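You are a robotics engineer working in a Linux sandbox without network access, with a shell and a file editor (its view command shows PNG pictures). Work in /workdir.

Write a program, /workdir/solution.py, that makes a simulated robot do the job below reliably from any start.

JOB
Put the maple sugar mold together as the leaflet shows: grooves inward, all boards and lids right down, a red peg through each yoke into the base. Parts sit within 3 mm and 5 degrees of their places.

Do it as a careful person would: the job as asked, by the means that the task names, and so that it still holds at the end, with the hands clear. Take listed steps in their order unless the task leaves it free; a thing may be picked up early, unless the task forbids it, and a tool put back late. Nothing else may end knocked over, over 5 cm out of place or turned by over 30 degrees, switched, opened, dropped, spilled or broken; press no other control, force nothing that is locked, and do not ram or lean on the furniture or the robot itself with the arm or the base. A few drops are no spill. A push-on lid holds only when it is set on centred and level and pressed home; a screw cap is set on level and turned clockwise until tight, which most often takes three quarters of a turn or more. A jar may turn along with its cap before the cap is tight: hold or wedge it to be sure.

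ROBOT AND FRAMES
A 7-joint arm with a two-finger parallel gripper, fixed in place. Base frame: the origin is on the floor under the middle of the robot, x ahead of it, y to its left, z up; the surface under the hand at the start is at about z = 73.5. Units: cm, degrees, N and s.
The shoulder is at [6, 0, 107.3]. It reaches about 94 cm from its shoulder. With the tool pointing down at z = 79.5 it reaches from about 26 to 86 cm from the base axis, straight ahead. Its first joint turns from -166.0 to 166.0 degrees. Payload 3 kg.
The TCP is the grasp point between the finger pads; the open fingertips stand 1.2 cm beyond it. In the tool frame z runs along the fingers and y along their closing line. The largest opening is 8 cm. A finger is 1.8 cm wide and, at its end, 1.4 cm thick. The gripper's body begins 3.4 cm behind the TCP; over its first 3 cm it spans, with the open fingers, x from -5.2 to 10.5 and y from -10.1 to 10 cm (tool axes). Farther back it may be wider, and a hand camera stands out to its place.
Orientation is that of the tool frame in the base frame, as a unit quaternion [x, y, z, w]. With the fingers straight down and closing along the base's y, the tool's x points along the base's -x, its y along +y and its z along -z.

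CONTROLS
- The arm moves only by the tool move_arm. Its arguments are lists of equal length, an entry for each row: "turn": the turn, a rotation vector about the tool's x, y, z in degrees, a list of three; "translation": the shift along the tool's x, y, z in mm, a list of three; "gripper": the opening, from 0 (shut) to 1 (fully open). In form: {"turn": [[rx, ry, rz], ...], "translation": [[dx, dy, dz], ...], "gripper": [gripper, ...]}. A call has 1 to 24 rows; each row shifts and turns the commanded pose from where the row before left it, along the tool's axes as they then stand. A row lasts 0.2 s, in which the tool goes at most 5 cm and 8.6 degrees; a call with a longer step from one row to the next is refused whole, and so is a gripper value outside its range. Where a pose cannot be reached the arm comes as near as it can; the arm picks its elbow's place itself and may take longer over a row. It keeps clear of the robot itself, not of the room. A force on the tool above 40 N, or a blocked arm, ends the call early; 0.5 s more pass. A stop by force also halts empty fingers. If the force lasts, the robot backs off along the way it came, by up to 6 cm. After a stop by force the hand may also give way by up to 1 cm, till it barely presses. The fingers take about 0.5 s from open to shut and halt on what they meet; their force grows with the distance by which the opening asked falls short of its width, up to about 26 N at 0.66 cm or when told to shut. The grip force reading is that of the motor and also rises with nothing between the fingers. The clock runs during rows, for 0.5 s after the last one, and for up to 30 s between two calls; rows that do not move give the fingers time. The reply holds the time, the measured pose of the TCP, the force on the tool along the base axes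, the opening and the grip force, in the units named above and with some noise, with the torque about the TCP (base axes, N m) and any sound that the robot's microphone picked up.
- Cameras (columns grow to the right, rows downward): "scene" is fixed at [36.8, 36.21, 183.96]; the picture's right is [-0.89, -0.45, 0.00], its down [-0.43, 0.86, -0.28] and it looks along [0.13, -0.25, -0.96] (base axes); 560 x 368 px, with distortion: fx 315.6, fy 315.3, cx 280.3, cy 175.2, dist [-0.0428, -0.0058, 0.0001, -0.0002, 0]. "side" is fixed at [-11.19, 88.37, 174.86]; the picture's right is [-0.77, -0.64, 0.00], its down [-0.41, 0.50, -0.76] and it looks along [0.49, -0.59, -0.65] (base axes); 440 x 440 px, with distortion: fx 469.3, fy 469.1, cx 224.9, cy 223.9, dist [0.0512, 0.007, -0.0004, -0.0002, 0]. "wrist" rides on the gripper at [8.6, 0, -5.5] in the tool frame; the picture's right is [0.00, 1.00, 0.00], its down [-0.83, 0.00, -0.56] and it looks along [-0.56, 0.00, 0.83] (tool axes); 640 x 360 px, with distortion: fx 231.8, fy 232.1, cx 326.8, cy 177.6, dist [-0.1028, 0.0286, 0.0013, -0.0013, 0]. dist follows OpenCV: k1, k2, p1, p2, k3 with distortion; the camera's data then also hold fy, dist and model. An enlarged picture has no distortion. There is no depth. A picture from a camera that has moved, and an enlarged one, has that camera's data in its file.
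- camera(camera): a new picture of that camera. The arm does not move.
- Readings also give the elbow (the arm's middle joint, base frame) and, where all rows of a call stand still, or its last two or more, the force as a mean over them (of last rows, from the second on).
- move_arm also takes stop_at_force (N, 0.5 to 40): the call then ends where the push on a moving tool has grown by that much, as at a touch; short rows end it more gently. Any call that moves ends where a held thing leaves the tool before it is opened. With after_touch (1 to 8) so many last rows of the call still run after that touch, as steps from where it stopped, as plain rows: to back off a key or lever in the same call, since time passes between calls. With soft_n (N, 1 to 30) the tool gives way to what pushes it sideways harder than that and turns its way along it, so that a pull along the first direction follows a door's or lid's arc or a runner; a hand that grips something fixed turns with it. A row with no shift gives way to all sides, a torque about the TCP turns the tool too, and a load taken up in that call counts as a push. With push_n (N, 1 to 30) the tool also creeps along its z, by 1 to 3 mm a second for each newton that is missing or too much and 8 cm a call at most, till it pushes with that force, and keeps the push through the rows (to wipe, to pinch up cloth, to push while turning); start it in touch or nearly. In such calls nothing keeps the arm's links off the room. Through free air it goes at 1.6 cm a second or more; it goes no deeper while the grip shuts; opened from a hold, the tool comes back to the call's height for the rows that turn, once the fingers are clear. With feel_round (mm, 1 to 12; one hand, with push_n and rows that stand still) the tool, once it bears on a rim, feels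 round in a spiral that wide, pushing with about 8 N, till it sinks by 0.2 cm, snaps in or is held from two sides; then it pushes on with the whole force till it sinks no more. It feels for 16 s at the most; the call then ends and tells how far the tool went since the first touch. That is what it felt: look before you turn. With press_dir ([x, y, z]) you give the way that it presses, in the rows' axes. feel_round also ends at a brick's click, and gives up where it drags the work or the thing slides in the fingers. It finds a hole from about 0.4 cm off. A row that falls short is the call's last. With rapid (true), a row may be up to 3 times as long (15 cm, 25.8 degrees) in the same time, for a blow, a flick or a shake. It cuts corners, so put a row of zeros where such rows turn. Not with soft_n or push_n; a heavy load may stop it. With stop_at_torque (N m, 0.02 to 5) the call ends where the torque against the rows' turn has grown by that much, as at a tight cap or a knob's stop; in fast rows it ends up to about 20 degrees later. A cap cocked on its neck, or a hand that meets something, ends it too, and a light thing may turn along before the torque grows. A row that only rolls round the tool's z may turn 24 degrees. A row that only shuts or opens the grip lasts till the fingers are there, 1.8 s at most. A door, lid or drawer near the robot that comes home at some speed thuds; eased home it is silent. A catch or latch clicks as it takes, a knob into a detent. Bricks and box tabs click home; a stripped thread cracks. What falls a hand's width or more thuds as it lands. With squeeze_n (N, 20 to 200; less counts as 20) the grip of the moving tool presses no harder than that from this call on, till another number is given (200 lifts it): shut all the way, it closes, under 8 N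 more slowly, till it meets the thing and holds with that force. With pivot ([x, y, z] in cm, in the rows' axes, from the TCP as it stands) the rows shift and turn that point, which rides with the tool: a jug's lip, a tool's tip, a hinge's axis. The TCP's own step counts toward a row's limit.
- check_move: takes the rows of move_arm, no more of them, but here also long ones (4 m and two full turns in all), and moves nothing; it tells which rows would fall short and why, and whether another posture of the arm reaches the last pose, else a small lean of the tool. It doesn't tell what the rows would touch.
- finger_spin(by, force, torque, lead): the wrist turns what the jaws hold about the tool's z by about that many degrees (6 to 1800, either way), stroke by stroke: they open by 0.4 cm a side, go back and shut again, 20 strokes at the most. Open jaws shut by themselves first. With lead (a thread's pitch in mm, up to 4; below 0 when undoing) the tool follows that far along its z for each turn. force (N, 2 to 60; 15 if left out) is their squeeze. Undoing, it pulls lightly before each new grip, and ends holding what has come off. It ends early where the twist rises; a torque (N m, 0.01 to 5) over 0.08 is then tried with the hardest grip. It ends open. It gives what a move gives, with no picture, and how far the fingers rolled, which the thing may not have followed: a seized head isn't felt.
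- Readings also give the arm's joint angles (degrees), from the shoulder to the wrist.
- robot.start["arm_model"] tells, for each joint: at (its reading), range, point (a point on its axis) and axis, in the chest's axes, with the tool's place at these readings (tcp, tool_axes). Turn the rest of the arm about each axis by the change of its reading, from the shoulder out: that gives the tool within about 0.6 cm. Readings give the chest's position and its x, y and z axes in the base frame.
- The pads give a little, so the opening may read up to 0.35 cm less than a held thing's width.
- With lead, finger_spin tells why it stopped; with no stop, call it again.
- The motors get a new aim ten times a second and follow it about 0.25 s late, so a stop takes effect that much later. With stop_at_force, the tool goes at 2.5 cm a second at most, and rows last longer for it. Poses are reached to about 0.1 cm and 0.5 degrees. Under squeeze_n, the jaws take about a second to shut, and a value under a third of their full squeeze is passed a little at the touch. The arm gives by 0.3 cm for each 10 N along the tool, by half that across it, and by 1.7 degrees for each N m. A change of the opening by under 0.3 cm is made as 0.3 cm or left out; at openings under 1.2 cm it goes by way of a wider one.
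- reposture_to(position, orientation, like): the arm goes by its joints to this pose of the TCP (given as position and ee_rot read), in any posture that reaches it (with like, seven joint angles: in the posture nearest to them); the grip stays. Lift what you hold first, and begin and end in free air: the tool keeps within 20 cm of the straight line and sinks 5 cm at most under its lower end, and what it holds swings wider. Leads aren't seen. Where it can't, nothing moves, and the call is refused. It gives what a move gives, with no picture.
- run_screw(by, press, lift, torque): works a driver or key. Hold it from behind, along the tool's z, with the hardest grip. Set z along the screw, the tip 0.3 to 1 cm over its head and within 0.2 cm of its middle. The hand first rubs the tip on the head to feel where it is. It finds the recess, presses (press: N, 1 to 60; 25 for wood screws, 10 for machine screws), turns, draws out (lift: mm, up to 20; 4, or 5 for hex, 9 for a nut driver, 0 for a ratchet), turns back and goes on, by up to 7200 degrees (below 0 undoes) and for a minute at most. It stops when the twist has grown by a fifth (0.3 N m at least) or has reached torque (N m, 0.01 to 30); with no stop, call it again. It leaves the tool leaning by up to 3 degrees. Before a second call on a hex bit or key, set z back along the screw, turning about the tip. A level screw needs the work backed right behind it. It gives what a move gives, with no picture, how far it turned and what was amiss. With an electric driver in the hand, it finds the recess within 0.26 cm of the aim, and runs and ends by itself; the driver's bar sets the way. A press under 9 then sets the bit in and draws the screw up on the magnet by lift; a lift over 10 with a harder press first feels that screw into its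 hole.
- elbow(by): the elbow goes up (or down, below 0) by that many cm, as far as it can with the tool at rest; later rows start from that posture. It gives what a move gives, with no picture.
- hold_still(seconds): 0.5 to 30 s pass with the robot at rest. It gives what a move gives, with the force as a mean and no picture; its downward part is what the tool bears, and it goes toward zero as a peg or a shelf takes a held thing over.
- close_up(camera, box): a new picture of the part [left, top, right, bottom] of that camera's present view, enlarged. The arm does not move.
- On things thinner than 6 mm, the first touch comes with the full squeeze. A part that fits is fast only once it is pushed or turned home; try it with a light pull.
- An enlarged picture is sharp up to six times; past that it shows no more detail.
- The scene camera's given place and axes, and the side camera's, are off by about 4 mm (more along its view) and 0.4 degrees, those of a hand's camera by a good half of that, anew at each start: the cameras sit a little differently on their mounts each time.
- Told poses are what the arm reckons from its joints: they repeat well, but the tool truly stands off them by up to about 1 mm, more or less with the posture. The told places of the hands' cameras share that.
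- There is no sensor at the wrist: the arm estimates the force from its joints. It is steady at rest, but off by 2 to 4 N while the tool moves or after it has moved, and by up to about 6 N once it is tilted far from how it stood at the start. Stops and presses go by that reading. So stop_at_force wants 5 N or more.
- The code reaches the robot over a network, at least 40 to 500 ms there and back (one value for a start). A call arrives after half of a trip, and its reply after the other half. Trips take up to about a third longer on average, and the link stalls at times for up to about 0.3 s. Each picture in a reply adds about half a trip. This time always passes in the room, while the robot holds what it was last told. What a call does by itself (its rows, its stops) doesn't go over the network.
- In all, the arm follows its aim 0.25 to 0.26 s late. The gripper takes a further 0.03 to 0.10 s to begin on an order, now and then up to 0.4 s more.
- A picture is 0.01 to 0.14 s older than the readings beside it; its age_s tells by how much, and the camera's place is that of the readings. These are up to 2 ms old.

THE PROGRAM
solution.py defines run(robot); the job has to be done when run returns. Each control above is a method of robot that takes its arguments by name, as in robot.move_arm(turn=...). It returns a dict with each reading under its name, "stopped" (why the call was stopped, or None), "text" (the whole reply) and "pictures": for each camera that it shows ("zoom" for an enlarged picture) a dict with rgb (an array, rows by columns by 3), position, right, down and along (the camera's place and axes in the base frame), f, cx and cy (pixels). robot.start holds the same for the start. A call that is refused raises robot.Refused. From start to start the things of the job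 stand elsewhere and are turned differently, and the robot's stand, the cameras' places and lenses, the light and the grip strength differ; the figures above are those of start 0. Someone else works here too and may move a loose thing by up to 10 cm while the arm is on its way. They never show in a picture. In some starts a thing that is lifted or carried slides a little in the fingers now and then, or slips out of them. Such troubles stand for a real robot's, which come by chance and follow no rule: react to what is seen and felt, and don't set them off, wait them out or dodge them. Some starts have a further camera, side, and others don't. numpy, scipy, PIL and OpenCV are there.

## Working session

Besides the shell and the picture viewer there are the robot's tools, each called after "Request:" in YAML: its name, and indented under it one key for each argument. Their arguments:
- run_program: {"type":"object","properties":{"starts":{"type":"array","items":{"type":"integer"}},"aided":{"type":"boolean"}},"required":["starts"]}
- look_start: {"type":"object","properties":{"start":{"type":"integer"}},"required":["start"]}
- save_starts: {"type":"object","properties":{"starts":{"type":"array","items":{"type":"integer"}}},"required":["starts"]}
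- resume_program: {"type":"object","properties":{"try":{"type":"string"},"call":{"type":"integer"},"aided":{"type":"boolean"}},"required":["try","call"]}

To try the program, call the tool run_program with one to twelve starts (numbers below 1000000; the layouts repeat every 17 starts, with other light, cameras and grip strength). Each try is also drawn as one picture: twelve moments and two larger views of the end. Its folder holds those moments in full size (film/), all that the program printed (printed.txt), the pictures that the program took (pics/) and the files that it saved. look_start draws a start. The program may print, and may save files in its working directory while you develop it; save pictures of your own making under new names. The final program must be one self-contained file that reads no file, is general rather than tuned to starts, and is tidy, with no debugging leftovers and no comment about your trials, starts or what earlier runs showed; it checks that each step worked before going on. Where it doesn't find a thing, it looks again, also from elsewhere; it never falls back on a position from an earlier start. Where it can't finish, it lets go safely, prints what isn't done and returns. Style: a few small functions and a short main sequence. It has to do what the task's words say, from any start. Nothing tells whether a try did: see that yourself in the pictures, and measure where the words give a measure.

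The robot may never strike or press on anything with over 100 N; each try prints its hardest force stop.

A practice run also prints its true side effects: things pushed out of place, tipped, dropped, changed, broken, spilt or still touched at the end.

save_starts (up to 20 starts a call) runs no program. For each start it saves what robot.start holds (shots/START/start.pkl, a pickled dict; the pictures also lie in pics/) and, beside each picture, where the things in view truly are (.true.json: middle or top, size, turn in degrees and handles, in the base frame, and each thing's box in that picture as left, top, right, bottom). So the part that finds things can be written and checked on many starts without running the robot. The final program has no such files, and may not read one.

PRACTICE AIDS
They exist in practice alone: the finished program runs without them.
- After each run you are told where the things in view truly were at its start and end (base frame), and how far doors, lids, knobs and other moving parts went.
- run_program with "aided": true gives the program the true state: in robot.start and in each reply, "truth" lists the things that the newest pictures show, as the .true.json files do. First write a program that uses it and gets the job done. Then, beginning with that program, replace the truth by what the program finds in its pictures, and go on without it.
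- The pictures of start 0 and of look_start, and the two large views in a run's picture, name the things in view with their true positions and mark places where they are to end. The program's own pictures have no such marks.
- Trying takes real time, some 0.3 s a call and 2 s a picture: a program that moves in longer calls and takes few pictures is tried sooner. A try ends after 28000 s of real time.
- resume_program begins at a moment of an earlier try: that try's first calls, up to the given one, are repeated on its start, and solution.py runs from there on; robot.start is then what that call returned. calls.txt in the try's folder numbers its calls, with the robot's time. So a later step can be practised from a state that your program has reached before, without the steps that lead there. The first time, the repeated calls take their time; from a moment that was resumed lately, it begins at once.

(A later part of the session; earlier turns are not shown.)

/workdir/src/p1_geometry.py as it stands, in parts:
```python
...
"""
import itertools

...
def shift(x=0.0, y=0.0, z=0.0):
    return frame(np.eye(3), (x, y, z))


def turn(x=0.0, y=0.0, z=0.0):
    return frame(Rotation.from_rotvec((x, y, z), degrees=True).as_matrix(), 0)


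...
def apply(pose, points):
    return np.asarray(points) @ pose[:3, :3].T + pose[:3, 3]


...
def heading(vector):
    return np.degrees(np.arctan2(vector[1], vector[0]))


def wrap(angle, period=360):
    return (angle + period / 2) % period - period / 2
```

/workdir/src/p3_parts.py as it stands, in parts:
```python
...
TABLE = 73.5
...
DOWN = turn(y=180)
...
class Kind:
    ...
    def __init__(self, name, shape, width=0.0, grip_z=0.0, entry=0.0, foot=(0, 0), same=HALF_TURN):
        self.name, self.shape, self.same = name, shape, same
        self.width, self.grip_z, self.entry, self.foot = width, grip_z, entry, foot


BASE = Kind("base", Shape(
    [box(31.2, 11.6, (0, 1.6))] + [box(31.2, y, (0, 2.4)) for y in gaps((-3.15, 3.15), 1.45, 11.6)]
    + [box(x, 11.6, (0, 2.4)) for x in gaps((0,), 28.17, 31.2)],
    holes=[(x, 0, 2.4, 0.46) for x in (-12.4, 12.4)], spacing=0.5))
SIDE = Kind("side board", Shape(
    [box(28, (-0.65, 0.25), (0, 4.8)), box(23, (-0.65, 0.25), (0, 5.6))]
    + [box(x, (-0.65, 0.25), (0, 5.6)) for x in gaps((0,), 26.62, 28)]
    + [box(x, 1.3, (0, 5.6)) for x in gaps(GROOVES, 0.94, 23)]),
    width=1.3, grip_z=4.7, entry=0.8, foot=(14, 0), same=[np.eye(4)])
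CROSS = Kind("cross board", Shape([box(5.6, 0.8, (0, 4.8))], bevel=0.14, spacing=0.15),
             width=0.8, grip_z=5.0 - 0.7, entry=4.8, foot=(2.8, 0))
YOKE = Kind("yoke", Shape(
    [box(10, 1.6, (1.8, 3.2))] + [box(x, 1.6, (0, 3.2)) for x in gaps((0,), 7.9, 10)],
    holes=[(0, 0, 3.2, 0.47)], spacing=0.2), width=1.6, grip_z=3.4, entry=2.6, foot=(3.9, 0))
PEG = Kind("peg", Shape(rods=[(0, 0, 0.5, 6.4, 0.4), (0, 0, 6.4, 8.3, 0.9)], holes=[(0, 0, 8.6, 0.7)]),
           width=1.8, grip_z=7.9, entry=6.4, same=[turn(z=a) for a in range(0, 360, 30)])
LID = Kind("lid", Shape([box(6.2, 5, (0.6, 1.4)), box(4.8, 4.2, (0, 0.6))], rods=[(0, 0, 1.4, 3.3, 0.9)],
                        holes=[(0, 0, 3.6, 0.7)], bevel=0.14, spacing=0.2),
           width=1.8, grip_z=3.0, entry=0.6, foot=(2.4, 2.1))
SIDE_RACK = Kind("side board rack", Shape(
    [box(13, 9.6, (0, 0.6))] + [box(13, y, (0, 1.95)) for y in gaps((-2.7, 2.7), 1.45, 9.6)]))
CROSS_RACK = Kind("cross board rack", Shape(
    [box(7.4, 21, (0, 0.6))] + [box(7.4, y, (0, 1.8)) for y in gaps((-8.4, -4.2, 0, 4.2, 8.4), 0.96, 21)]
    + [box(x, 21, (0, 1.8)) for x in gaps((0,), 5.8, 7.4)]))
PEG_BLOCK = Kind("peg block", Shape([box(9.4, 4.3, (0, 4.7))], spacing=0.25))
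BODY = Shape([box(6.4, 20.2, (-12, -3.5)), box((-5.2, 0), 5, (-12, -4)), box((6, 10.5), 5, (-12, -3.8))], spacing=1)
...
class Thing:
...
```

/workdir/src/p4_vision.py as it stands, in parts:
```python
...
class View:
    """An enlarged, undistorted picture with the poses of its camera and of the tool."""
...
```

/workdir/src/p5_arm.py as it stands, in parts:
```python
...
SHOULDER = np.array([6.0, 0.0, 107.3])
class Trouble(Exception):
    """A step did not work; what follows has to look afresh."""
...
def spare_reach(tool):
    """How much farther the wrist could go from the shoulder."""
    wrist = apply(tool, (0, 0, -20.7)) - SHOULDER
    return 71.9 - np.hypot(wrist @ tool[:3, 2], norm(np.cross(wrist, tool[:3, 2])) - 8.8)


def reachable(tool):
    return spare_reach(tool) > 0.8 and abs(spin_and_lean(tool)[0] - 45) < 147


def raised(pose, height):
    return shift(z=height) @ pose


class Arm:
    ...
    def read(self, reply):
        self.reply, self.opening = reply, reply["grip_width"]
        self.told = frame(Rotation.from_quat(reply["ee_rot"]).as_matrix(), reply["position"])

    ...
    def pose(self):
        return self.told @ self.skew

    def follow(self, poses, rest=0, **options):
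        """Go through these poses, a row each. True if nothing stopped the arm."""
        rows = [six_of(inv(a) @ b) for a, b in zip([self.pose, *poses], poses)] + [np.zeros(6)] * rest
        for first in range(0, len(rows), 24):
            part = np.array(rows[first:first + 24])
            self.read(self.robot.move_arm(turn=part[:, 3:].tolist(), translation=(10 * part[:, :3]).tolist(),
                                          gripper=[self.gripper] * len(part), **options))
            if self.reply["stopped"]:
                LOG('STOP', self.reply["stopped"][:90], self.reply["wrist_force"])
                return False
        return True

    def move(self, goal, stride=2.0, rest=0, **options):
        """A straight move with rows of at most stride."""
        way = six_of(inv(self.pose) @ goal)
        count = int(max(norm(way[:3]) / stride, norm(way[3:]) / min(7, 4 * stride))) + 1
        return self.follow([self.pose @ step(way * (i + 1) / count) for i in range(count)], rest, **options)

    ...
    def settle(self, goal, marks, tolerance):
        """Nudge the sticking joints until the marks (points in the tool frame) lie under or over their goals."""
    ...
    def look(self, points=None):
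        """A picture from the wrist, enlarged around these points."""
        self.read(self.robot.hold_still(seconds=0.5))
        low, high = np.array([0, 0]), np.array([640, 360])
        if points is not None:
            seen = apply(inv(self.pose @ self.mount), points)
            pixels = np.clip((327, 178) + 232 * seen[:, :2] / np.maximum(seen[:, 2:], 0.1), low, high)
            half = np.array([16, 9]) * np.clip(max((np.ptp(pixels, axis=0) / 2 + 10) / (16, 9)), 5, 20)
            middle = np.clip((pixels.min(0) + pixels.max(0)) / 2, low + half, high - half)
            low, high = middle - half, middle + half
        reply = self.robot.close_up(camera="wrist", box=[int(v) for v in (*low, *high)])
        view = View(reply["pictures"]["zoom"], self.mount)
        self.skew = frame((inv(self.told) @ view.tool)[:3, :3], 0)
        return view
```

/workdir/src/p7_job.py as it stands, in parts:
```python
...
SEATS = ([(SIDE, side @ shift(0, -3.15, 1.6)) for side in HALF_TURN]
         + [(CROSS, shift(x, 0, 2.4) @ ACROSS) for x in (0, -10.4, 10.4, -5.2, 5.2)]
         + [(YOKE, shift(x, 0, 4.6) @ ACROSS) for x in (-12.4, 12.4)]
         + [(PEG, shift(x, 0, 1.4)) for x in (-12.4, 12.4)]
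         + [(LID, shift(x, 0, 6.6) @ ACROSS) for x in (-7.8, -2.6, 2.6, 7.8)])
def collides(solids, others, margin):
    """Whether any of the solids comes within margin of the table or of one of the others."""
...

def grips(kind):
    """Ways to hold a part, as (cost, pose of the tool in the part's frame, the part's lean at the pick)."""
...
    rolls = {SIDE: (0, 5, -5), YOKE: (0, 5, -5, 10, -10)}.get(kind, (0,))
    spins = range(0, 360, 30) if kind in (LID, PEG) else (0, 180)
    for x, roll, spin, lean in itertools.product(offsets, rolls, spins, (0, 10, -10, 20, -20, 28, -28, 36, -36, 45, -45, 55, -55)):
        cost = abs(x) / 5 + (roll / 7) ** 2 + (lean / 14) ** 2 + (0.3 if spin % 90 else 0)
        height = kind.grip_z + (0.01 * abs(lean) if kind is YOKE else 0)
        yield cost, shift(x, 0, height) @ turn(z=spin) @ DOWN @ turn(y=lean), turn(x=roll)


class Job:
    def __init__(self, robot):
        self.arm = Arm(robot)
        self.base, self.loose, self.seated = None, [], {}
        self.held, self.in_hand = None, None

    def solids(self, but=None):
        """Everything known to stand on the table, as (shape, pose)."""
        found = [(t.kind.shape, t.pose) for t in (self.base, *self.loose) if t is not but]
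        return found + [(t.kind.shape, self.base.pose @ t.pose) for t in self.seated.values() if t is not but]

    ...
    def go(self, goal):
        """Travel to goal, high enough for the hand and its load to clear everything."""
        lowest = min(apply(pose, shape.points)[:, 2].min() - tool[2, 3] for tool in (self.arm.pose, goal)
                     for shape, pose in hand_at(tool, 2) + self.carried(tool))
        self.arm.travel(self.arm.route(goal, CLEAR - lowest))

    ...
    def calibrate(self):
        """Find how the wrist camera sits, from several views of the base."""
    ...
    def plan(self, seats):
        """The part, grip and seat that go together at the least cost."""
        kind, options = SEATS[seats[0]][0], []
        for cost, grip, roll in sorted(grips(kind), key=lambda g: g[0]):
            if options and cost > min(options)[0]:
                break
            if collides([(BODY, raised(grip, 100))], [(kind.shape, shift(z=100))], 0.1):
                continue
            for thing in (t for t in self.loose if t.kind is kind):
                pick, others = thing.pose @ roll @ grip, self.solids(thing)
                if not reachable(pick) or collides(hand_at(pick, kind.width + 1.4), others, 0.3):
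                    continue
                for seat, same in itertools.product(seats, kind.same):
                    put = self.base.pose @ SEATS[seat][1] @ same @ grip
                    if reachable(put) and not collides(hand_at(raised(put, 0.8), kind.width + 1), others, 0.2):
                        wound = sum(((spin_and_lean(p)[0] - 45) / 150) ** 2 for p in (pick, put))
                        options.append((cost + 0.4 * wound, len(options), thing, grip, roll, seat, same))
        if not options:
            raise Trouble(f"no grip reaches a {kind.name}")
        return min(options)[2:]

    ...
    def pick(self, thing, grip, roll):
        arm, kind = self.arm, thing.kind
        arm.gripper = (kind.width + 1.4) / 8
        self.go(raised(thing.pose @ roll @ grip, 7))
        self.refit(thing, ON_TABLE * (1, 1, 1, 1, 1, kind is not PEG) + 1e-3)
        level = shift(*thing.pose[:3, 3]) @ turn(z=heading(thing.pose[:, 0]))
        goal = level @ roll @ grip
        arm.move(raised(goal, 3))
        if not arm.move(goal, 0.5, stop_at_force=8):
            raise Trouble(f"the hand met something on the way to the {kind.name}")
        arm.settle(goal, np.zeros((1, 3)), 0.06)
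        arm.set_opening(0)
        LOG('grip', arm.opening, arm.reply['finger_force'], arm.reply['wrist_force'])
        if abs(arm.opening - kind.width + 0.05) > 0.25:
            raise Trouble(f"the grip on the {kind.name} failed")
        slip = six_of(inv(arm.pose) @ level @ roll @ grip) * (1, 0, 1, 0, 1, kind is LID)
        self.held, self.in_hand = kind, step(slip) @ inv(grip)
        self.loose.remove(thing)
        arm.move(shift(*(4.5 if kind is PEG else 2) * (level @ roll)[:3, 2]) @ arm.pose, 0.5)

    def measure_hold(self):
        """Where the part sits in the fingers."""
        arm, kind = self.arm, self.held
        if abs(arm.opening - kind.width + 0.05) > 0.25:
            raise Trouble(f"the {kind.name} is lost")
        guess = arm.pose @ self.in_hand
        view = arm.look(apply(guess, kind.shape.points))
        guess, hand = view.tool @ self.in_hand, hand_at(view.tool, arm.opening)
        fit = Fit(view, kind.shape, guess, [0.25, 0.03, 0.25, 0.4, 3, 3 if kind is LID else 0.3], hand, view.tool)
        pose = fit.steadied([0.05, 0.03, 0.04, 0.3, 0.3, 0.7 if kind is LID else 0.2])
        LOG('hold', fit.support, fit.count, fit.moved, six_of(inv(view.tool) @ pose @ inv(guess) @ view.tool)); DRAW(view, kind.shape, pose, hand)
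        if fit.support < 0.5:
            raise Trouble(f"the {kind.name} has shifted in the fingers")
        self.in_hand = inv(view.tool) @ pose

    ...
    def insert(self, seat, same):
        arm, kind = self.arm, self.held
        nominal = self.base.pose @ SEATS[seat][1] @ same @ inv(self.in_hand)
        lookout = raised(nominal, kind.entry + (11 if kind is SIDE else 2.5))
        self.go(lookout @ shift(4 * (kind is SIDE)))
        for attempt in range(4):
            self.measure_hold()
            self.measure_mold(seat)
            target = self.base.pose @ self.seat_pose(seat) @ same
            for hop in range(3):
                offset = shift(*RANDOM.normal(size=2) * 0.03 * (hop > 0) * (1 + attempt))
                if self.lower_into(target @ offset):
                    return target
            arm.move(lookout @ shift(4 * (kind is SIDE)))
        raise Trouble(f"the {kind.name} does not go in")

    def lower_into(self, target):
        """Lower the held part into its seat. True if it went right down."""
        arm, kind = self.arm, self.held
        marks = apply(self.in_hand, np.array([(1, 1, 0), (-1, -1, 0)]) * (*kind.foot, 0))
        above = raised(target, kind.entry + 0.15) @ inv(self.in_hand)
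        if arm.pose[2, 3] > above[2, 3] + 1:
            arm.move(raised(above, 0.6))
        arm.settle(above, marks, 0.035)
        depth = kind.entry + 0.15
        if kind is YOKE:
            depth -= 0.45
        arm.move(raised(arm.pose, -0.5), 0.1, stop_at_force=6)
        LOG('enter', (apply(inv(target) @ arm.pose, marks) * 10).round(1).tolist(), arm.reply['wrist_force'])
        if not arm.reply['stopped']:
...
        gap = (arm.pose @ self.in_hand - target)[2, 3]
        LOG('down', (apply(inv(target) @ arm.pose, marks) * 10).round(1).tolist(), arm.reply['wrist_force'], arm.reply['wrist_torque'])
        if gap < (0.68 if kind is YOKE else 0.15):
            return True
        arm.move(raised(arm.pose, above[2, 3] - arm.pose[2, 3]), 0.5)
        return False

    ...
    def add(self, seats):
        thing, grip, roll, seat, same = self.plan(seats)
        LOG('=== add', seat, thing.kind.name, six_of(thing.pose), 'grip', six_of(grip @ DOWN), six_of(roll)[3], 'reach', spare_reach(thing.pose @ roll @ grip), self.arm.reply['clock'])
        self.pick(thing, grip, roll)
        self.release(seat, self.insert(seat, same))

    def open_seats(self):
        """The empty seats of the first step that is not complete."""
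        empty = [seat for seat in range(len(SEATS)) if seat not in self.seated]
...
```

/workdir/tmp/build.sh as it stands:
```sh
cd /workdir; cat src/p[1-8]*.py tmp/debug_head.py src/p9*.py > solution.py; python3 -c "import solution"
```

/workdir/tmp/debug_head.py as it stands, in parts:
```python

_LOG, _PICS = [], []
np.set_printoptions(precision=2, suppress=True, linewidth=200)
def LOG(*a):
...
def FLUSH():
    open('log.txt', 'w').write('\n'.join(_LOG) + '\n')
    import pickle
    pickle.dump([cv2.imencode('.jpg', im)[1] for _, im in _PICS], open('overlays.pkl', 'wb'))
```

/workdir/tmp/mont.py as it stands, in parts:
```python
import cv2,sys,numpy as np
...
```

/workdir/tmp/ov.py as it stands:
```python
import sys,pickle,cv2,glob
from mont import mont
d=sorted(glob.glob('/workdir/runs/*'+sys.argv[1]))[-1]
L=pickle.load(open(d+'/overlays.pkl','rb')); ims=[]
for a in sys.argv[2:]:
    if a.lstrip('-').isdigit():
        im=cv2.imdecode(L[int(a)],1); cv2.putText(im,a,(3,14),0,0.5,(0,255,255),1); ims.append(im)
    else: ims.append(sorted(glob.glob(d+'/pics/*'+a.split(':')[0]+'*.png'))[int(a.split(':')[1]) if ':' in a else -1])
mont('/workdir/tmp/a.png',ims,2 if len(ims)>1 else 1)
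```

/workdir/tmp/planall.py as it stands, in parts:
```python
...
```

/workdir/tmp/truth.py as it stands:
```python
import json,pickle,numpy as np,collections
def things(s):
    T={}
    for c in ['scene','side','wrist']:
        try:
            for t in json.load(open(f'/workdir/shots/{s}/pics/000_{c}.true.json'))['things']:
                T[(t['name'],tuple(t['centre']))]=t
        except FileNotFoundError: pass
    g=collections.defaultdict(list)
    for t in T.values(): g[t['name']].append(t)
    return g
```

View /workdir/tmp/a.png

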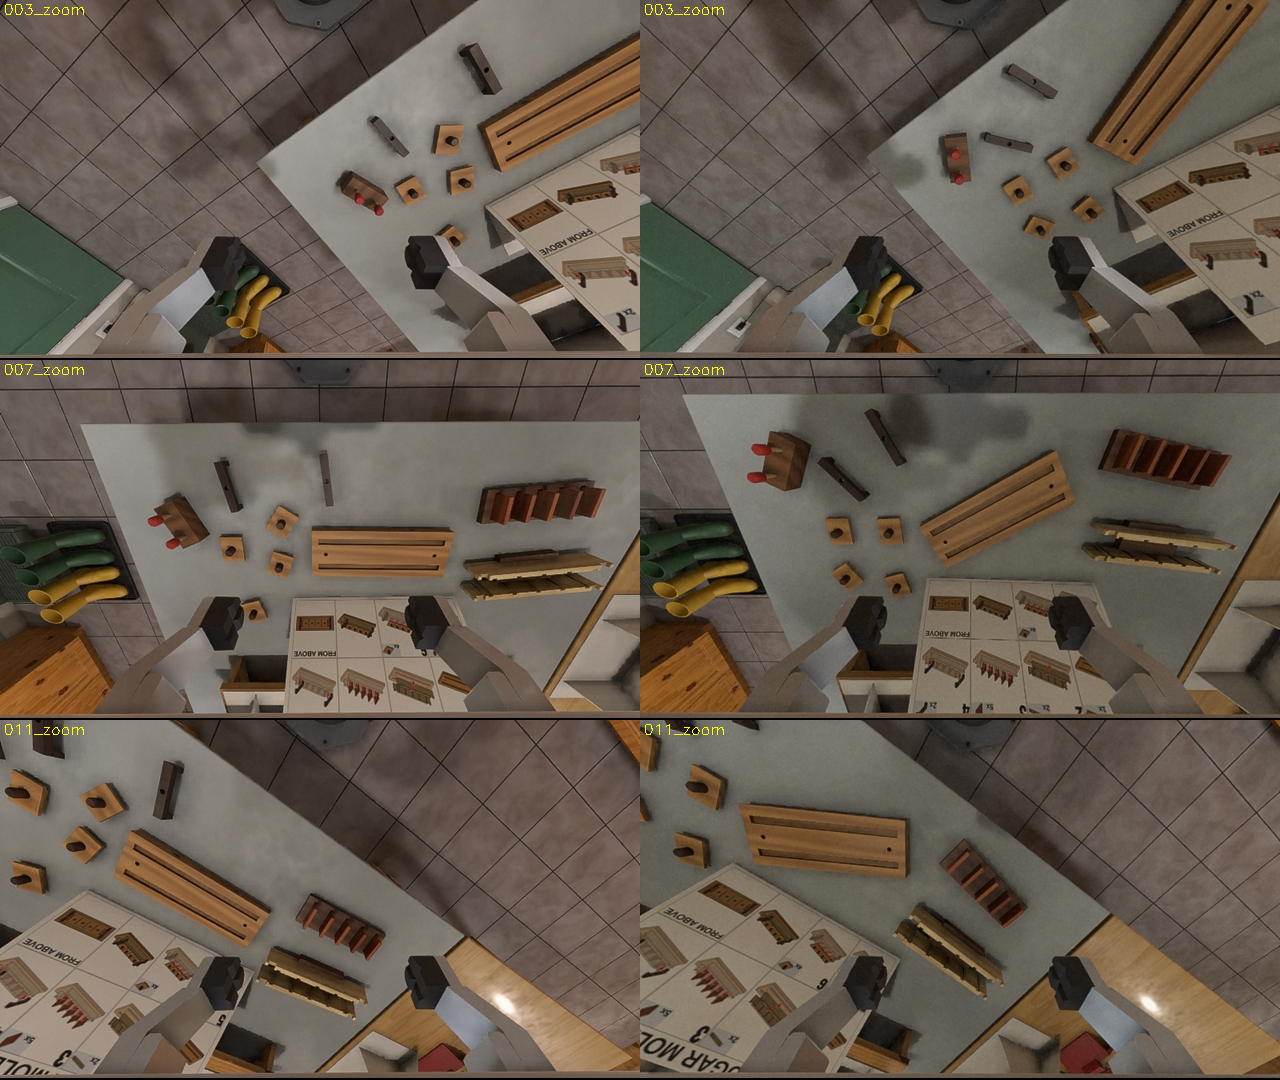

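```bash
cd /workdir && python3 - <<'E'
p='src/p7_job.py'; s=open(p).read()
a=s.index('def grips'); b=s.index('class Job:')
s=s[:a]+'''@functools.cache
def grips(kind):
    """Ways to hold a part, cheapest first: cost, the tool's pose in the part's frame, the part's roll at the pick."""
    offsets = {SIDE: (0, 2.6, -2.6, 5.2, -5.2, 7.8, -7.8, 10.4, -10.4), YOKE: (0, 2, -2, 3.5, -3.5)}.get(kind, (0,))
    rolls = {SIDE: (0, 3, -3, 6, -6), YOKE: (0, 5, -5, 10, -10)}.get(kind, (0,))
    spins = range(0, 360, 30) if kind in (LID, PEG) else (0, 180)
    found = []
    for x, spin, lean in itertools.product(offsets, spins, (0, 8, -8, 15, -15, 22, -22, 30, -30, 38, -38)):
        grip = shift(x, 0, kind.grip_z + (0.01 * abs(lean) if kind is YOKE else 0)) @ turn(z=spin) @ DOWN @ turn(y=lean)
        if not collides([(BODY, raised(grip, 100))], [(kind.shape, shift(z=100))], 0.1):
            found += [(abs(x) / 5 + (roll / 8) ** 2 + (lean / 14) ** 2 + (0.3 if spin % 90 else 0), grip, turn(x=roll))
                      for roll in rolls]
    return sorted(found, key=lambda option: option[0])


'''+s[b:]
s=s.replace('''sorted(grips(kind), key=lambda g: g[0]):''','grips(kind):')
s=s.replace('''            if collides([(BODY, raised(grip, 100))], [(kind.shape, shift(z=100))], 0.1):
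                continue
''','')
s=s.replace("kind.width + 1.4","kind.opening")
s=s.replace('''        self.loose.remove(thing)
        arm.move(''','''        self.loose.remove(thing)
        if kind is SIDE:
            self.draw_rack_in()
        arm.move(''')
s=s.replace('''    def measure_hold(self):''','''    def draw_rack_in(self):
        """With one side board gripped in the rack, pull the rack in until the other one is within reach too."""
        for board in [t for t in self.loose if t.kind is SIDE and abs(t.pose[2, 3] - TABLE - 0.6) < 0.3]:
            inward = board.pose[:3, 1] * np.sign(board.pose[:3, 1] @ (SHOULDER - board.pose[:3, 3]))
            for distance in np.arange(0, 4.3, 0.7):
                pull = shift(*inward * distance)
                if any(reachable(pull @ board.pose @ roll @ grip) for cost, grip, roll in grips(SIDE) if cost < 2.8):
                    break
            if distance:
                LOG('drag', distance)
                if not self.arm.move(pull @ self.arm.pose, 0.3, stop_at_force=15):
                    raise Trouble("the rack does not slide")
                self.arm.move(shift(*-0.05 * inward) @ self.arm.pose)
                for thing in (t for t in self.loose if t.kind in (SIDE, SIDE_RACK)):
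                    thing.pose = pull @ thing.pose

    def measure_hold(self):''')
a=s.index('        depth = kind.entry + 0.15'); b=s.index("        gap = (arm.pose")
s=s[:a]+'''        arm.move(raised(arm.pose, -1.2 if kind is PEG else -0.5), 0.1, stop_at_force=6)
        LOG('enter', (apply(inv(target) @ arm.pose, marks) * 10).round(1).tolist(), arm.reply['wrist_force'])
        if kind is PEG and not arm.reply['stopped']:
            target = target.copy(); target[:2, 3] = hole[:2]
            arm.move(raised(target, 1.3) @ inv(self.in_hand), 0.3, stop_at_force=7)
            if not arm.reply['stopped']:
                arm.settle(raised(target, 1.3) @ inv(self.in_hand), marks, 0.05)
        if not arm.reply['stopped']:
            arm.move(raised(arm.pose, -(arm.pose @ self.in_hand - target)[2, 3] - (0.3 if kind is not YOKE else -0.5)), 0.2, stop_at_force=7)
'''+s[b:]
s=s.replace("def lower_into(self, target):","def lower_into(self, target, hole):").replace("self.lower_into(target @ offset)","self.lower_into(target @ offset, (self.base.pose @ SEATS[seat][1] @ offset)[:3, 3])")
open(p,'w').write(s)
p='src/p1_geometry.py'; s=open(p).read()
s=s.replace("import itertools","import functools\nimport itertools")
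open(p,'w').write(s)
p='src/p3_parts.py'; s=open(p).read()
s=s.replace("        self.width, self.grip_z, self.entry, self.foot = width, grip_z, entry, foot\n","        self.width, self.grip_z, self.entry, self.foot = width, grip_z, entry, foot\n        self.opening = width + (2.2 if name == 'side board' else 1.4)\n")
open(p,'w').write(s)
p='src/p5_arm.py'; s=open(p).read()
s=s.replace("spare_reach(tool) > 0.8","spare_reach(tool) > 0.6")
s=s.replace("""LOG('STOP', self.reply["stopped"][:90], self.reply["wrist_force"])""","""LOG('STOP', self.reply["stopped"][:46], self.reply["wrist_force"], self.reply['position'], self.reply['clock'])""")
s=s.replace("""        view = View(reply["pictures"]["zoom"], self.mount)""","""        view = View(reply["pictures"]["zoom"], self.mount); view.truth = reply.get('truth')""")
open(p,'w').write(s)
open('src/p9_main.py','w').write('''NAMES = {'sugar mold base': (BASE, 0), 'grooved side board': (SIDE, 0), 'cross board': (CROSS, 90), 'dark yoke': (YOKE, 90), 'red peg': (PEG, 0), 'press lid': (LID, 90)}
HEIGHTS = {BASE: 2.4, SIDE: 5.6, CROSS: 4.8, YOKE: 3.2, PEG: 8.6, LID: 3.6}


def from_truth(job, truth=None):
    racks = [t for t in job.loose if t.kind in (SIDE_RACK, CROSS_RACK, PEG_BLOCK)]
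    old = [t for t in job.loose if t.kind is SIDE] + ([job.last] if hasattr(job, 'last') and job.last.kind is SIDE else [])
    job.loose = []
    for t in {tuple(t['centre']): t for t in truth or job.arm.robot.start['truth']}.values():
        k, a = NAMES[t['name']]
        th = Thing(k, shift(*t['centre'][:2], t['foot_top_z'][0]) @ turn(z=t['yaw'] + a))
        if abs(t['foot_top_z'][1] - t['foot_top_z'][0] - HEIGHTS[k]) > 0.4: LOG('LYING', t); print('LYING', t['name'], t['centre'], t['foot_top_z']); continue
        if k is BASE:
            if job.base and abs(wrap(heading(job.base.pose[:, 0]) - t['yaw'])) > 90: th.pose = th.pose @ turn(z=180)
            job.base = th
        elif th.pose[2, 3] < 74.5: job.loose.append(th)
    if racks:
        for t in job.loose:
            if t.kind is SIDE:
                o = min(old, key=lambda o: norm(o.pose[:3, 3] - t.pose[:3, 3]))
                if o.pose[:3, 0] @ t.pose[:3, 0] < 0: t.pose = t.pose @ turn(z=180)
        job.loose += racks
        return
    a, b = [t for t in job.loose if t.kind is SIDE]
    for u, v in ((a, b), (b, a)):
        if apply(inv(u.pose), v.pose[:3, 3])[1] < 0: u.pose = u.pose @ turn(z=180)
    for k, r, z in ((SIDE, SIDE_RACK, 0), (CROSS, CROSS_RACK, 0), (PEG, PEG_BLOCK, 90)):
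        L = [t for t in job.loose if t.kind is k]
        job.loose.append(Thing(r, shift(*np.mean([t.pose[:2, 3] for t in L], 0), TABLE) @ turn(z=heading(L[0].pose[:, 0]) + z)))


def survey(job):
    truth, views = [], []
    job.arm.gripper = 1.0
    for az in (-55, -25, 5, 35):
        job.go(shift(*SHOULDER[:2], 112) @ turn(z=az) @ shift(58) @ DOWN @ turn(y=18))
        views.append(job.arm.look())
        truth += views[-1].truth
    _SURVEYS.append(([(v.rgb, v.tool, v.camera, v.f, v.centre) for v in views], truth))
    from_truth(job, truth)


def run(robot):
    job = Job(robot)
    try:
        survey(job)
        job.calibrate()
        troubles = 0
        while job.open_seats():
            try:
                job.add(job.open_seats())
            except Trouble as e:
                troubles += 1
                LOG('TROUBLE', e); print(robot.hold_still(seconds=0.5)['clock'], len(job.seated), e, job.arm.reply['stopped'] and job.arm.reply['stopped'][:46], job.arm.opening)
                job.arm.look()
                if troubles > 5 or 'no grip' in str(e) or job.held and job.arm.opening > 0.4: break
                job.held = None
                job.arm.move(raised(job.arm.pose, 6))
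                survey(job)
        job.go(shift(*SHOULDER[:2], 112) @ shift(52) @ DOWN)
    finally:
        FLUSH()
''')
p='src/p7_job.py'; s=open(p).read()
s=s.replace("        self.pick(thing, grip, roll)\n","        self.last = thing\n        self.pick(thing, grip, roll)\n")
s=s.replace("for t in (self.base, *self.loose) if t is not but]","for t in (self.base, *self.loose) if t and t is not but]")
open(p,'w').write(s)
p='tmp/debug_head.py'; s=open(p).read()
s=s.replace("_LOG, _PICS = [], []","_LOG, _PICS, _SURVEYS = [], [], []").replace("    import pickle\n","    import pickle\n    pickle.dump(_SURVEYS, open('surveys.pkl', 'wb'))\n")
open(p,'w').write(s)
E
bash tmp/build.sh; cd tmp; python3 planall.py | cut -c1-150
```

```text
0 [('yoke', 0.0, 0, -5)] 1.2
1 [('side', 0.0, 0, -3), ('yoke', -2.0, 0, 0), ('yoke', 0.0, 0, 5)] 1.6
2 [('side', 2.6, 0, 6), 'no grip reaches a side board'] 0.0
3 [('side', 0.0, 0, -3), ('yoke', 0.0, 8, 0)] 1.0
4 [('side', 0.0, 8, 3), ('side', -7.8, 8, -6), ('yoke', 0.0, 0, 5)] 1.5
5 [('side', 0.0, 8, -6), ('lid', 0.0, 15, 0)] 1.4
6 [('side', 0.0, 8, -3)] 1.4
7 [('side', 2.6, 8, 6), 'no grip reaches a side board'] 0.0
8 [('side', -2.6, 8, -6), ('yoke', 0.0, 0, -5)] 1.4
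9 [('side', 0.0, 8, -3)] 1.3
10 [('yoke', 0.0, 0, 5)] 1.6
11 [('lid', 0.0, 8, 0)] 1.0
12 [('yoke', 0.0, 0, -5), ('yoke', 0.0, 0, 5)] 1.3
13 [('yoke', 0.0, 0, -5)] 1.6
14 [('side', 0.0, 8, 0)] 1.3
15 [('side', 0.0, 8, 0)] 1.4
16 [('yoke', 0.0, 0, 5)] 1.4
```

Request:
run_program:
  starts: [0,2]
  aided: true

```text
start 0: the program ran to its end; ended at 125 s after 85 calls; force stops 0; side effects: none; picture: runs/011_start0/film.png
truly, at the start (base frame, cm): sugar mold base middle [63.4, 6.3, 74.7], turned 119.0 degrees; grooved side board middle [73.2, 41.0, 76.9], turned -97.0 degrees; grooved side board middle [67.9, 41.7, 76.9], turned 83.0 degrees; cross board middle [54.4, 46.2, 76.5], turned -101.0 degrees; cross board middle [53.5, 42.1, 76.5], turned -101.0 degrees; cross board middle [52.7, 38.0, 76.5], turned -101.0 degrees; cross board middle [51.9, 33.9, 76.5], turned -101.0 degrees; cross board middle [51.1, 29.7, 76.5], turned -101.0 degrees; dark yoke middle [48.7, -14.7, 75.1], turned -63.0 degrees; red peg middle [50.5, -33.3, 78.4], turned -119.0 degrees; dark yoke middle [56.1, -24.2, 75.1], turned -49.0 degrees; red peg middle [54.9, -35.7, 78.4], turned -119.0 degrees; press lid middle [67.5, -16.7, 75.3], turned -88.0 degrees; press lid middle [67.4, -28.1, 75.3], turned -91.0 degrees; press lid middle [81.8, -16.8, 75.3], turned -75.0 degrees; press lid middle [79.4, -28.9, 75.3], turned -57.0 degrees
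truly, at the end (base frame, cm): sugar mold base middle [63.4, 6.3, 74.7], turned 119.0 degrees; grooved side board middle [66.2, 7.9, 77.9], turned -61.0 degrees; grooved side board middle [62.5, 42.3, 74.1], turned 80.0 degrees; cross board middle [54.4, 46.2, 76.5], turned -101.0 degrees; cross board middle [53.5, 42.1, 76.5], turned -101.0 degrees; cross board middle [52.7, 38.0, 76.5], turned -101.0 degrees; cross board middle [51.9, 33.9, 76.5], turned -101.0 degrees; cross board middle [51.1, 29.7, 76.5], turned -101.0 degrees; dark yoke middle [48.7, -14.7, 75.1], turned -63.0 degrees; red peg middle [50.5, -33.3, 78.4], turned -119.0 degrees; dark yoke middle [56.1, -24.2, 75.1], turned -49.0 degrees; red peg middle [54.9, -35.7, 78.4], turned -119.0 degrees; press lid middle [67.5, -16.7, 75.3], turned -88.0 degrees; press lid middle [67.4, -28.1, 75.3], turned -91.0 degrees; press lid middle [81.8, -16.8, 75.3], turned -75.0 degrees; press lid middle [79.4, -28.9, 75.3], turned -57.0 degrees
92.6 1 the arm was stopped on its way stopped in row 6: the held thing left the tool 0.0
LYING grooved side board [62.5, 42.3, 74.1] [73.5, 74.8]
119.8 1 no grip reaches a side board None 7.96

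start 2: the program ran to its end; ended at 497 s after 286 calls; force stops 0; side effects: mould cross1 is still touched; picture: runs/011_start2/film.png
truly, at the start (base frame, cm): sugar mold base middle [62.2, 18.8, 74.7], turned -159.0 degrees; grooved side board middle [74.4, 55.3, 76.9], turned -69.0 degrees; grooved side board middle [69.3, 53.4, 76.9], turned 111.0 degrees; cross board middle [51.6, 52.1, 76.5], turned -90.0 degrees; cross board middle [51.6, 47.9, 76.5], turned -90.0 degrees; cross board middle [51.6, 43.7, 76.5], turned -90.0 degrees; cross board middle [51.6, 39.5, 76.5], turned -90.0 degrees; cross board middle [51.6, 35.3, 76.5], turned -90.0 degrees; dark yoke middle [49.3, -5.3, 75.1], turned -77.0 degrees; red peg middle [52.2, -24.3, 78.4], turned -60.0 degrees; dark yoke middle [49.6, -12.9, 75.1], turned -119.0 degrees; red peg middle [56.5, -21.7, 78.4], turned -60.0 degrees; press lid middle [69.1, 0.6, 75.3], turned -91.0 degrees; press lid middle [67.7, -7.7, 75.3], turned -115.0 degrees; press lid middle [79.5, -8.5, 75.3], turned -81.0 degrees; press lid middle [74.4, -18.1, 75.3], turned 81.0 degrees
truly, at the end (base frame, cm): sugar mold base middle [62.2, 18.8, 74.7], turned -159.0 degrees; grooved side board middle [63.3, 15.7, 77.9], turned -159.0 degrees; grooved side board middle [60.9, 22.4, 78.0], turned 21.0 degrees; cross board middle [58.0, 0.0, 109.1], turned 91.0 degrees; cross board middle [51.6, 47.9, 76.5], turned -90.0 degrees; cross board middle [51.6, 43.7, 76.5], turned -90.0 degrees; cross board middle [67.0, 20.7, 78.3], turned 21.0 degrees; cross board middle [71.8, 22.6, 78.3], turned 21.0 degrees; dark yoke middle [49.3, -5.3, 75.1], turned -77.0 degrees; red peg middle [52.2, -24.3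, 78.4], turned -60.0 degrees; dark yoke middle [49.6, -12.9, 75.1], turned -119.0 degrees; red peg middle [56.5, -21.7, 78.4], turned -60.0 degrees; press lid middle [69.1, 0.6, 75.3], turned -91.0 degrees; press lid middle [67.7, -7.7, 75.3], turned -115.0 degrees; press lid middle [79.5, -8.5, 75.3], turned -81.0 degrees; press lid middle [74.4, -18.1, 75.3], turned 81.0 degrees
489.0 4 the cross board does not go in None 0.72
```

```bash
cd /workdir; tail -n 8 runs/011_start0/log.txt | cut -c1-420; sed -n '6,48p' runs/011_start2/log.txt | cut -c1-170; cd tmp; python3 ov.py 011_start2 5 6 7 10
```

```text
=== add 1 side board [ 67.9 41.7 74.1 -0. -0. -97. ] grip [ 0. 0. 4.7 0. -0. 180. ] 0.00 reach 5.60 78.30
refit side board 1.00 225 [ 0.04 -0. 0. 0.03 -0.07 -0.13] #4
settle 0 [[0.1, 0.4]]
grip 1.29 26.10 [1.2, 1.1, 0.6]
STOP stopped in row 6: the held thing left the tool [2.2, -0.3, 0.1] [67.75, 39.6, 89.92] 91.50
TROUBLE the arm was stopped on its way
LYING {'name': 'grooved side board', 'centre': [62.5, 42.3, 74.1], 'size': [28.0, 1.3, 5.6], 'yaw': 80.0, 'tilt': 90, 'foot_top_z': [73.5, 74.8]}
TROUBLE no grip reaches a side board
mount [-0.23 0.13 0.27 -0. 0.03 -0. ] base [ 62.2 18.7 73.51 0.09 -0.25 -158.67]
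=== add 0 side board [ 69.3 53.4 74.1 0. 0. -69. ] grip [ 2.6 0. 4.7 0. -0. 180. ] 6.00 reach 0.64 49.60
refit side board 0.98 311 [ 0.08 -0. 0.01 0.03 -0.05 -0.38] #0
settle 8 [[-0.3, -0.5]]
grip 1.30 20.80 [0.1, 0.0, -0.1]
drag 3.50
hold 0.90 153 [-0.08 0. -0.05 0.05 -0.05 0.07] [-0.08 0.01 -0.03 0.03 -0.01 0.06] #1
base 0.98 263 [-0. 0. 0.02 0. -0.03 -0.03] #2
settle 8 [[-0.1, -0.1], [-0.4, 0.7]]
enter [[140.1, -0.0, 5.2], [-139.9, 0.8, 4.2]] [-0.4, 0.0, -2.5]
down [[139.2, -0.3, -0.2], [-140.8, 0.6, -0.5]] [0.6, 0.3, 3.1] [-0.08, -0.02, 0.08]
check 0.96 266 [ 0.03 0.06 0.02 0.1 -0.26 -0.15] #3
=== add 1 side board [ 71.13 54.05 74.1 0. 0. 111. ] grip [-7.8 0. 4.7 0. -8. 0. ] -6.00 reach 0.76 105.50
refit side board 0.95 471 [ 0. 0.05 -0.02 0.14 0.06 -0.31] #4
settle 2 [[0.1, 0.4]]
grip 1.30 20.80 [0.7, 1.1, -0.6]
hold 0.92 147 [-0.09 0.01 -0.09 -0.07 0.44 -0. ] [-0.09 0.01 -0.07 -0.05 0.37 0. ] #5
base 0.99 181 [-0.05 0.03 0. -0. 0.04 -0.01] #6
settle 8 [[0.5, 0.7], [0.5, 0.7]]
enter [[140.4, -0.1, 5.1], [-139.6, 0.3, 5.0]] [-0.6, -0.5, -2.8]
STOP stopped in row 5: the force on the tool change [-1.4, -0.5, -1.8] [56.11, 12.91, 79.78] 147.10
down [[140.7, -0.3, 0.0], [-139.3, 0.1, -0.6]] [-1.4, -0.5, -1.8] [-0.02, -0.11, 0.04]
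check 0.97 274 [-0.03 -0.01 -0.04 -0.03 0.19 -0.02] #7
=== add 3 cross board [51.6 35.3 74.1 0. 0. 0. ] grip [ 0. 0. 4.3 0. -0. 0. ] 0.00 reach 22.35 151.90
refit cross board 0.73 160 [ 0.04 0.01 0.03 0.05 0. -0.47] #8
settle 0 [[0.4, 0.1]]
grip 0.76 20.70 [-0.6, -1.2, -0.2]
hold 0.92 133 [ 0.01 0.01 -0.08 -0.18 1.63 0.11] [ 0.01 0.01 -0.08 -0.18 1.63 0.11] #9
base 1.00 138 [ 0.06 -0.09 -0.06 -0.14 -0.06 0.08] #10
part 0 0.86 265 [-0.01 0.05 -0.01 -0.04 -0.02 -0.14] #10
part 1 0.93 135 [ 0.01 -0.04 0. 0.33 0. -0. ] #10
settle 4 [[0.1, 0.1], [0.1, 0.1]]
enter [[27.8, 0.3, 45.0], [-28.2, 0.3, 45.1]] [0.4, 2.9, -0.4]
down [[29.4, -0.2, 1.4], [-26.6, -0.2, 1.7]] [-3.1, 0.3, 4.7] [-0.33, 0.04, 0.05]
settle 8 [[-0.3, -0.2], [-0.3, -0.2]]
enter [[27.9, -0.4, 44.6], [-28.1, -0.4, 44.7]] [-1.9, -1.5, -0.6]
STOP stopped in row 24: the force on the tool chang [-0.4, 0.1, -1.6] [71.9, 22.64, 80.18] 210.50
down [[29.3, -0.5, 0.9], [-26.7, -0.4, 1.3]] [-0.4, 0.1, -1.6] [-0.03, 0.04, 0.06]
check 0.87 104 [ 0.02 -0.03 0.32 -0.64 -0.06 -0.29] #11
=== add 5 cross board [51.6 39.5 74.1 0. 0. 0. ] grip [ 0. 0. 4.3 0. -0. 0. ] 0.00 reach 19.72 215.30
refit cross board 0.75 164 [ 0.06 -0.01 0.05 -0.01 0. -0.44] #12
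settle 2 [[0.4, 0.0]]
grip 0.76 21.20 [-0.6, -0.5, -1.8]
```

View /workdir/tmp/a.png

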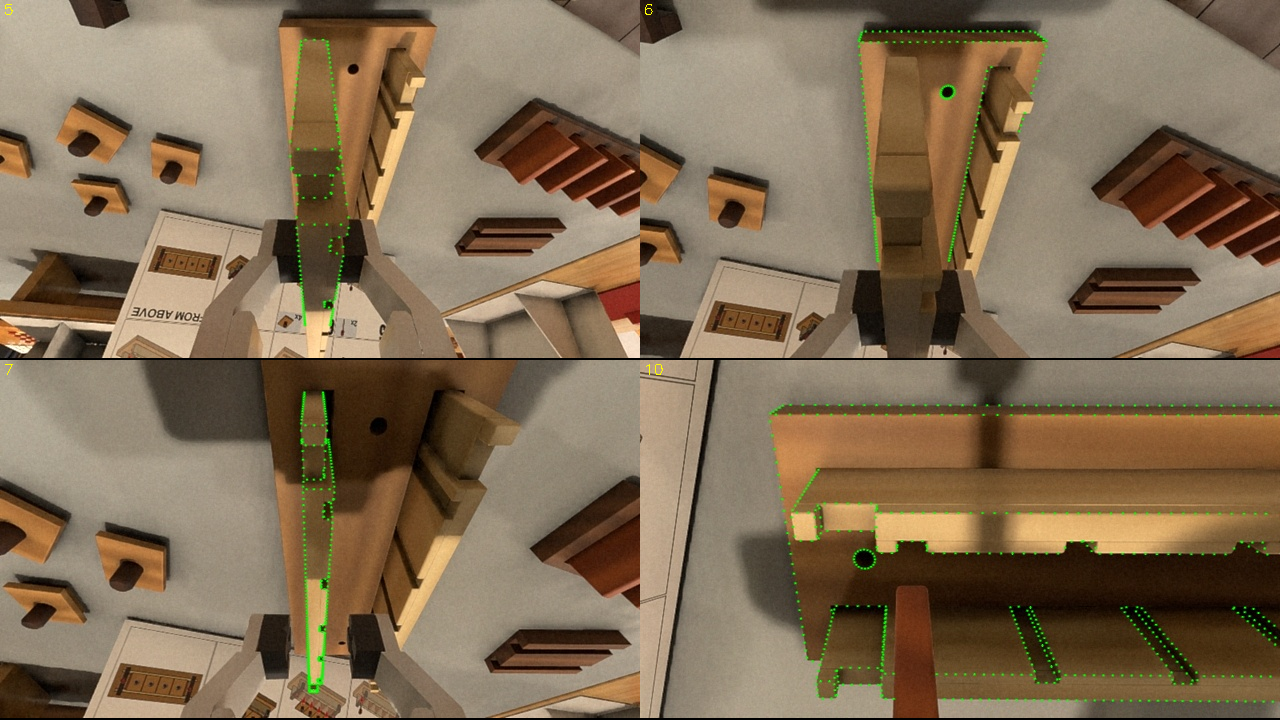

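```bash
cd /workdir; sed -n '49,84p' runs/011_start2/log.txt | cut -c1-170; cd tmp; python3 ov.py 011_start2 14 15 18 20
```

```text
hold 0.92 131 [ 0.04 0. -0.05 -0.17 1.02 0.15] [ 0.03 0. -0.03 -0.15 0.59 0.11] #13
base 0.98 127 [-0.06 -0.01 0. -0.13 0. -0.03] #14
part 0 0.88 259 [0.02 0.01 0.01 0.78 0.01 0.11] #14
part 1 0.93 153 [-0.01 -0.03 0.01 0.04 -0.01 -0.01] #14
settle 1 [[0.3, -0.0], [-0.0, -0.2]]
enter [[28.3, 0.6, 44.0], [-27.7, 0.3, 43.8]] [-2.2, -1.1, -0.7]
STOP stopped in row 24: the force on the tool chang [-1.6, -1.3, -0.1] [67.11, 20.73, 80.29] 253.20
down [[28.6, -0.2, 1.4], [-27.4, -0.5, 1.3]] [-1.6, -1.3, -0.1] [0.07, 0.06, 0.05]
check 0.90 105 [-0.04 -0.05 0.33 -0.17 -0.69 0.34] #15
=== add 2 cross board [51.6 52.1 74.1 0. 0. 0. ] grip [ 0. 0. 4.3 0. -0. 180. ] 0.00 reach 10.91 258.40
refit cross board 0.73 203 [ 0.02 0.01 0.05 0.39 -0. -0.46] #16
settle 0 [[0.1, -0.4]]
grip 0.76 21.50 [0.1, -1.4, -4.0]
hold 0.89 129 [0.02 0.01 0.88 0.07 1.07 0.1 ] [0.02 0.01 0.88 0.07 1.07 0.1 ] #17
base 0.99 151 [ 0.14 -0.01 -0.03 -0.15 0. 0. ] #18
part 0 0.89 295 [-0.13 0.01 0.02 0.71 0.01 0.1 ] #18
part 1 0.96 124 [ 0.12 -0.01 -0. -0.09 0.01 -0.01] #18
settle 8 [[0.3, -0.1], [0.2, -0.2]]
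enter [[27.7, 0.4, 44.9], [-28.3, 0.3, 45.1]] [0.4, 1.3, -2.7]
STOP stopped in row 24: the force on the tool chang [-0.4, 0.3, -2.0] [62.28, 18.89, 81.21] 297.50
down [[27.5, 1.1, 2.3], [-28.5, 1.1, 2.2]] [-0.4, 0.3, -2.0] [-0.17, 0.1, 0.02]
settle 3 [[0.1, -0.2], [0.1, -0.1]]
enter [[27.9, 0.6, 44.7], [-28.1, 0.5, 44.7]] [-0.3, 0.0, -3.7]
STOP stopped in row 24: the force on the tool chang [-1.3, -0.5, -1.5] [62.24, 18.9, 81.21] 311.30
down [[27.1, 0.6, 2.2], [-28.9, 0.5, 2.4]] [-1.3, -0.5, -1.5] [-0.02, 0.01, 0.0]
settle 1 [[-0.2, 0.3], [-0.2, 0.3]]
enter [[28.3, 0.2, 45.0], [-27.7, 0.2, 44.9]] [0.5, -0.1, 1.7]
STOP stopped in row 24: the force on the tool chang [-1.7, -0.4, 0.8] [62.29, 18.91, 81.18] 323.00
down [[27.2, 1.1, 2.0], [-28.8, 1.1, 1.9]] [-1.7, -0.4, 0.8] [0.0, 0.1, 0.14]
hold 0.95 125 [-0. -0. 0.04 -0.43 1.09 0.04] [ 0.01 -0. 0.03 -0.36 0.66 0.04] #19
base 0.99 199 [ 0.02 -0.01 -0.04 -0.18 -0.01 -0.03] #20
part 0 0.91 260 [-0.17 -0.03 0.01 0.98 0.01 0.03] #20
part 1 0.94 122 [ 0.12 0.02 0. -0.23 0.01 -0.01] #20
settle 6 [[-0.2, 0.0], [0.2, 0.2]]
enter [[27.1, 0.4, 44.8], [-28.9, 0.1, 44.8]] [0.6, -0.1, 0.2]
STOP stopped in row 23: the force on the tool chang [-0.8, -1.0, 0.7] [62.28, 18.87, 81.21] 345.60
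```

View /workdir/tmp/a.png

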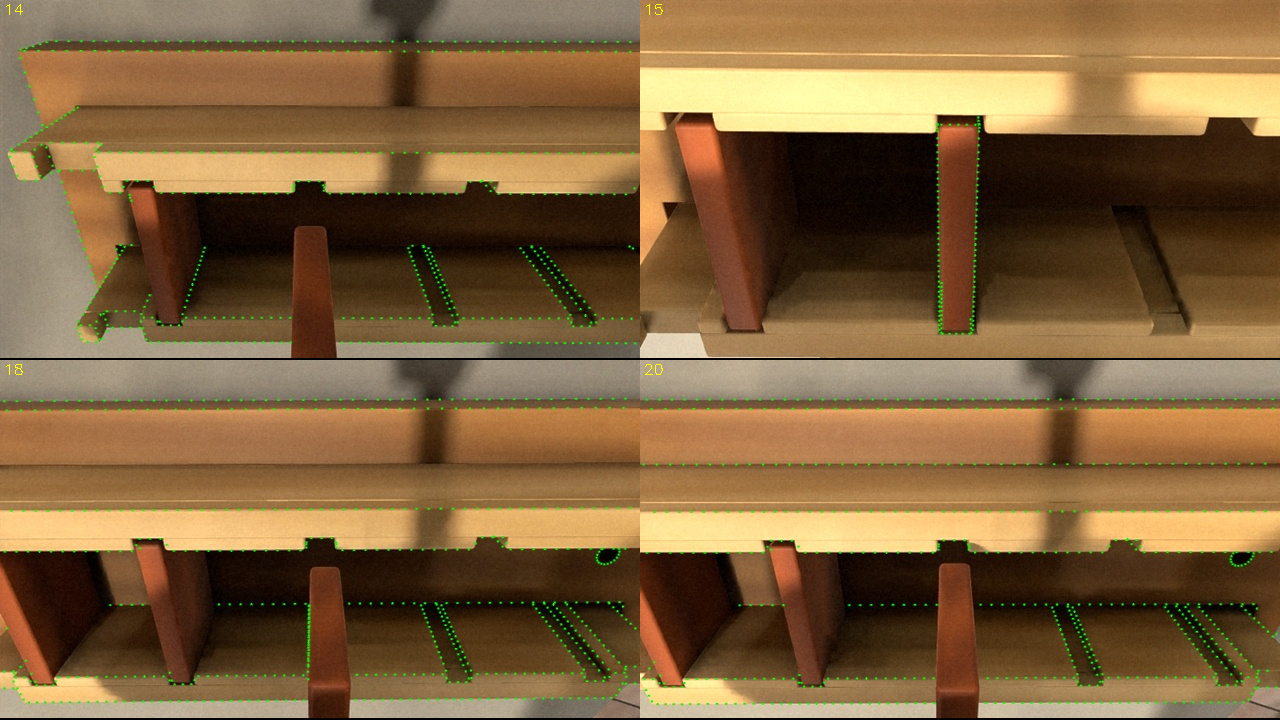

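```bash
cd /workdir && python3 - <<'E'
p='src/p7_job.py'; s=open(p).read()
s=s.replace("if gap < (0.68 if kind is YOKE else 0.15)","if gap < (0.72 if kind is YOKE else 0.35)")
s=s.replace("        gap = (arm.pose @ self.in_hand - target)[2, 3]\n","        gap = (arm.pose @ self.in_hand - target)[2, 3]; LOG('gap', gap, (arm.pose @ self.in_hand)[2, 3] - TABLE)\n")
s=s.replace("(0.3 if kind is not YOKE else -0.5)","(0.45 if kind is not YOKE else -0.5)")
s=s.replace("[0.25, 0.03, 0.25, 0.4, 3,","[0.3, 0.03, 0.45, 0.4, 3,")
open(p,'w').write(s)
p='src/p3_parts.py'; s=open(p).read()
s=s.replace("width=1.3, grip_z=4.7","width=1.3, grip_z=4.2").replace("grip_z=5.0 - 0.7","grip_z=3.5").replace("width=1.8, grip_z=3.0","width=1.8, grip_z=2.9")
open(p,'w').write(s)
E
bash tmp/build.sh; cd tmp; python3 planall.py | cut -c1-150 | grep -E '^(2|4|5|7|8) '
```

```text
2 [('side', 2.6, 8, 6), 'no grip reaches a side board'] 0.0
4 [('side', 0.0, 8, 3), ('side', -7.8, 8, -6), ('yoke', 0.0, 0, 5)] 1.5
5 [('side', 0.0, 8, -6), ('lid', 0.0, 15, 0)] 1.3
7 [('side', 5.2, 8, 6), 'no grip reaches a side board'] 0.0
8 [('side', -2.6, 8, -6), ('yoke', 0.0, 0, -5)] 1.3
```

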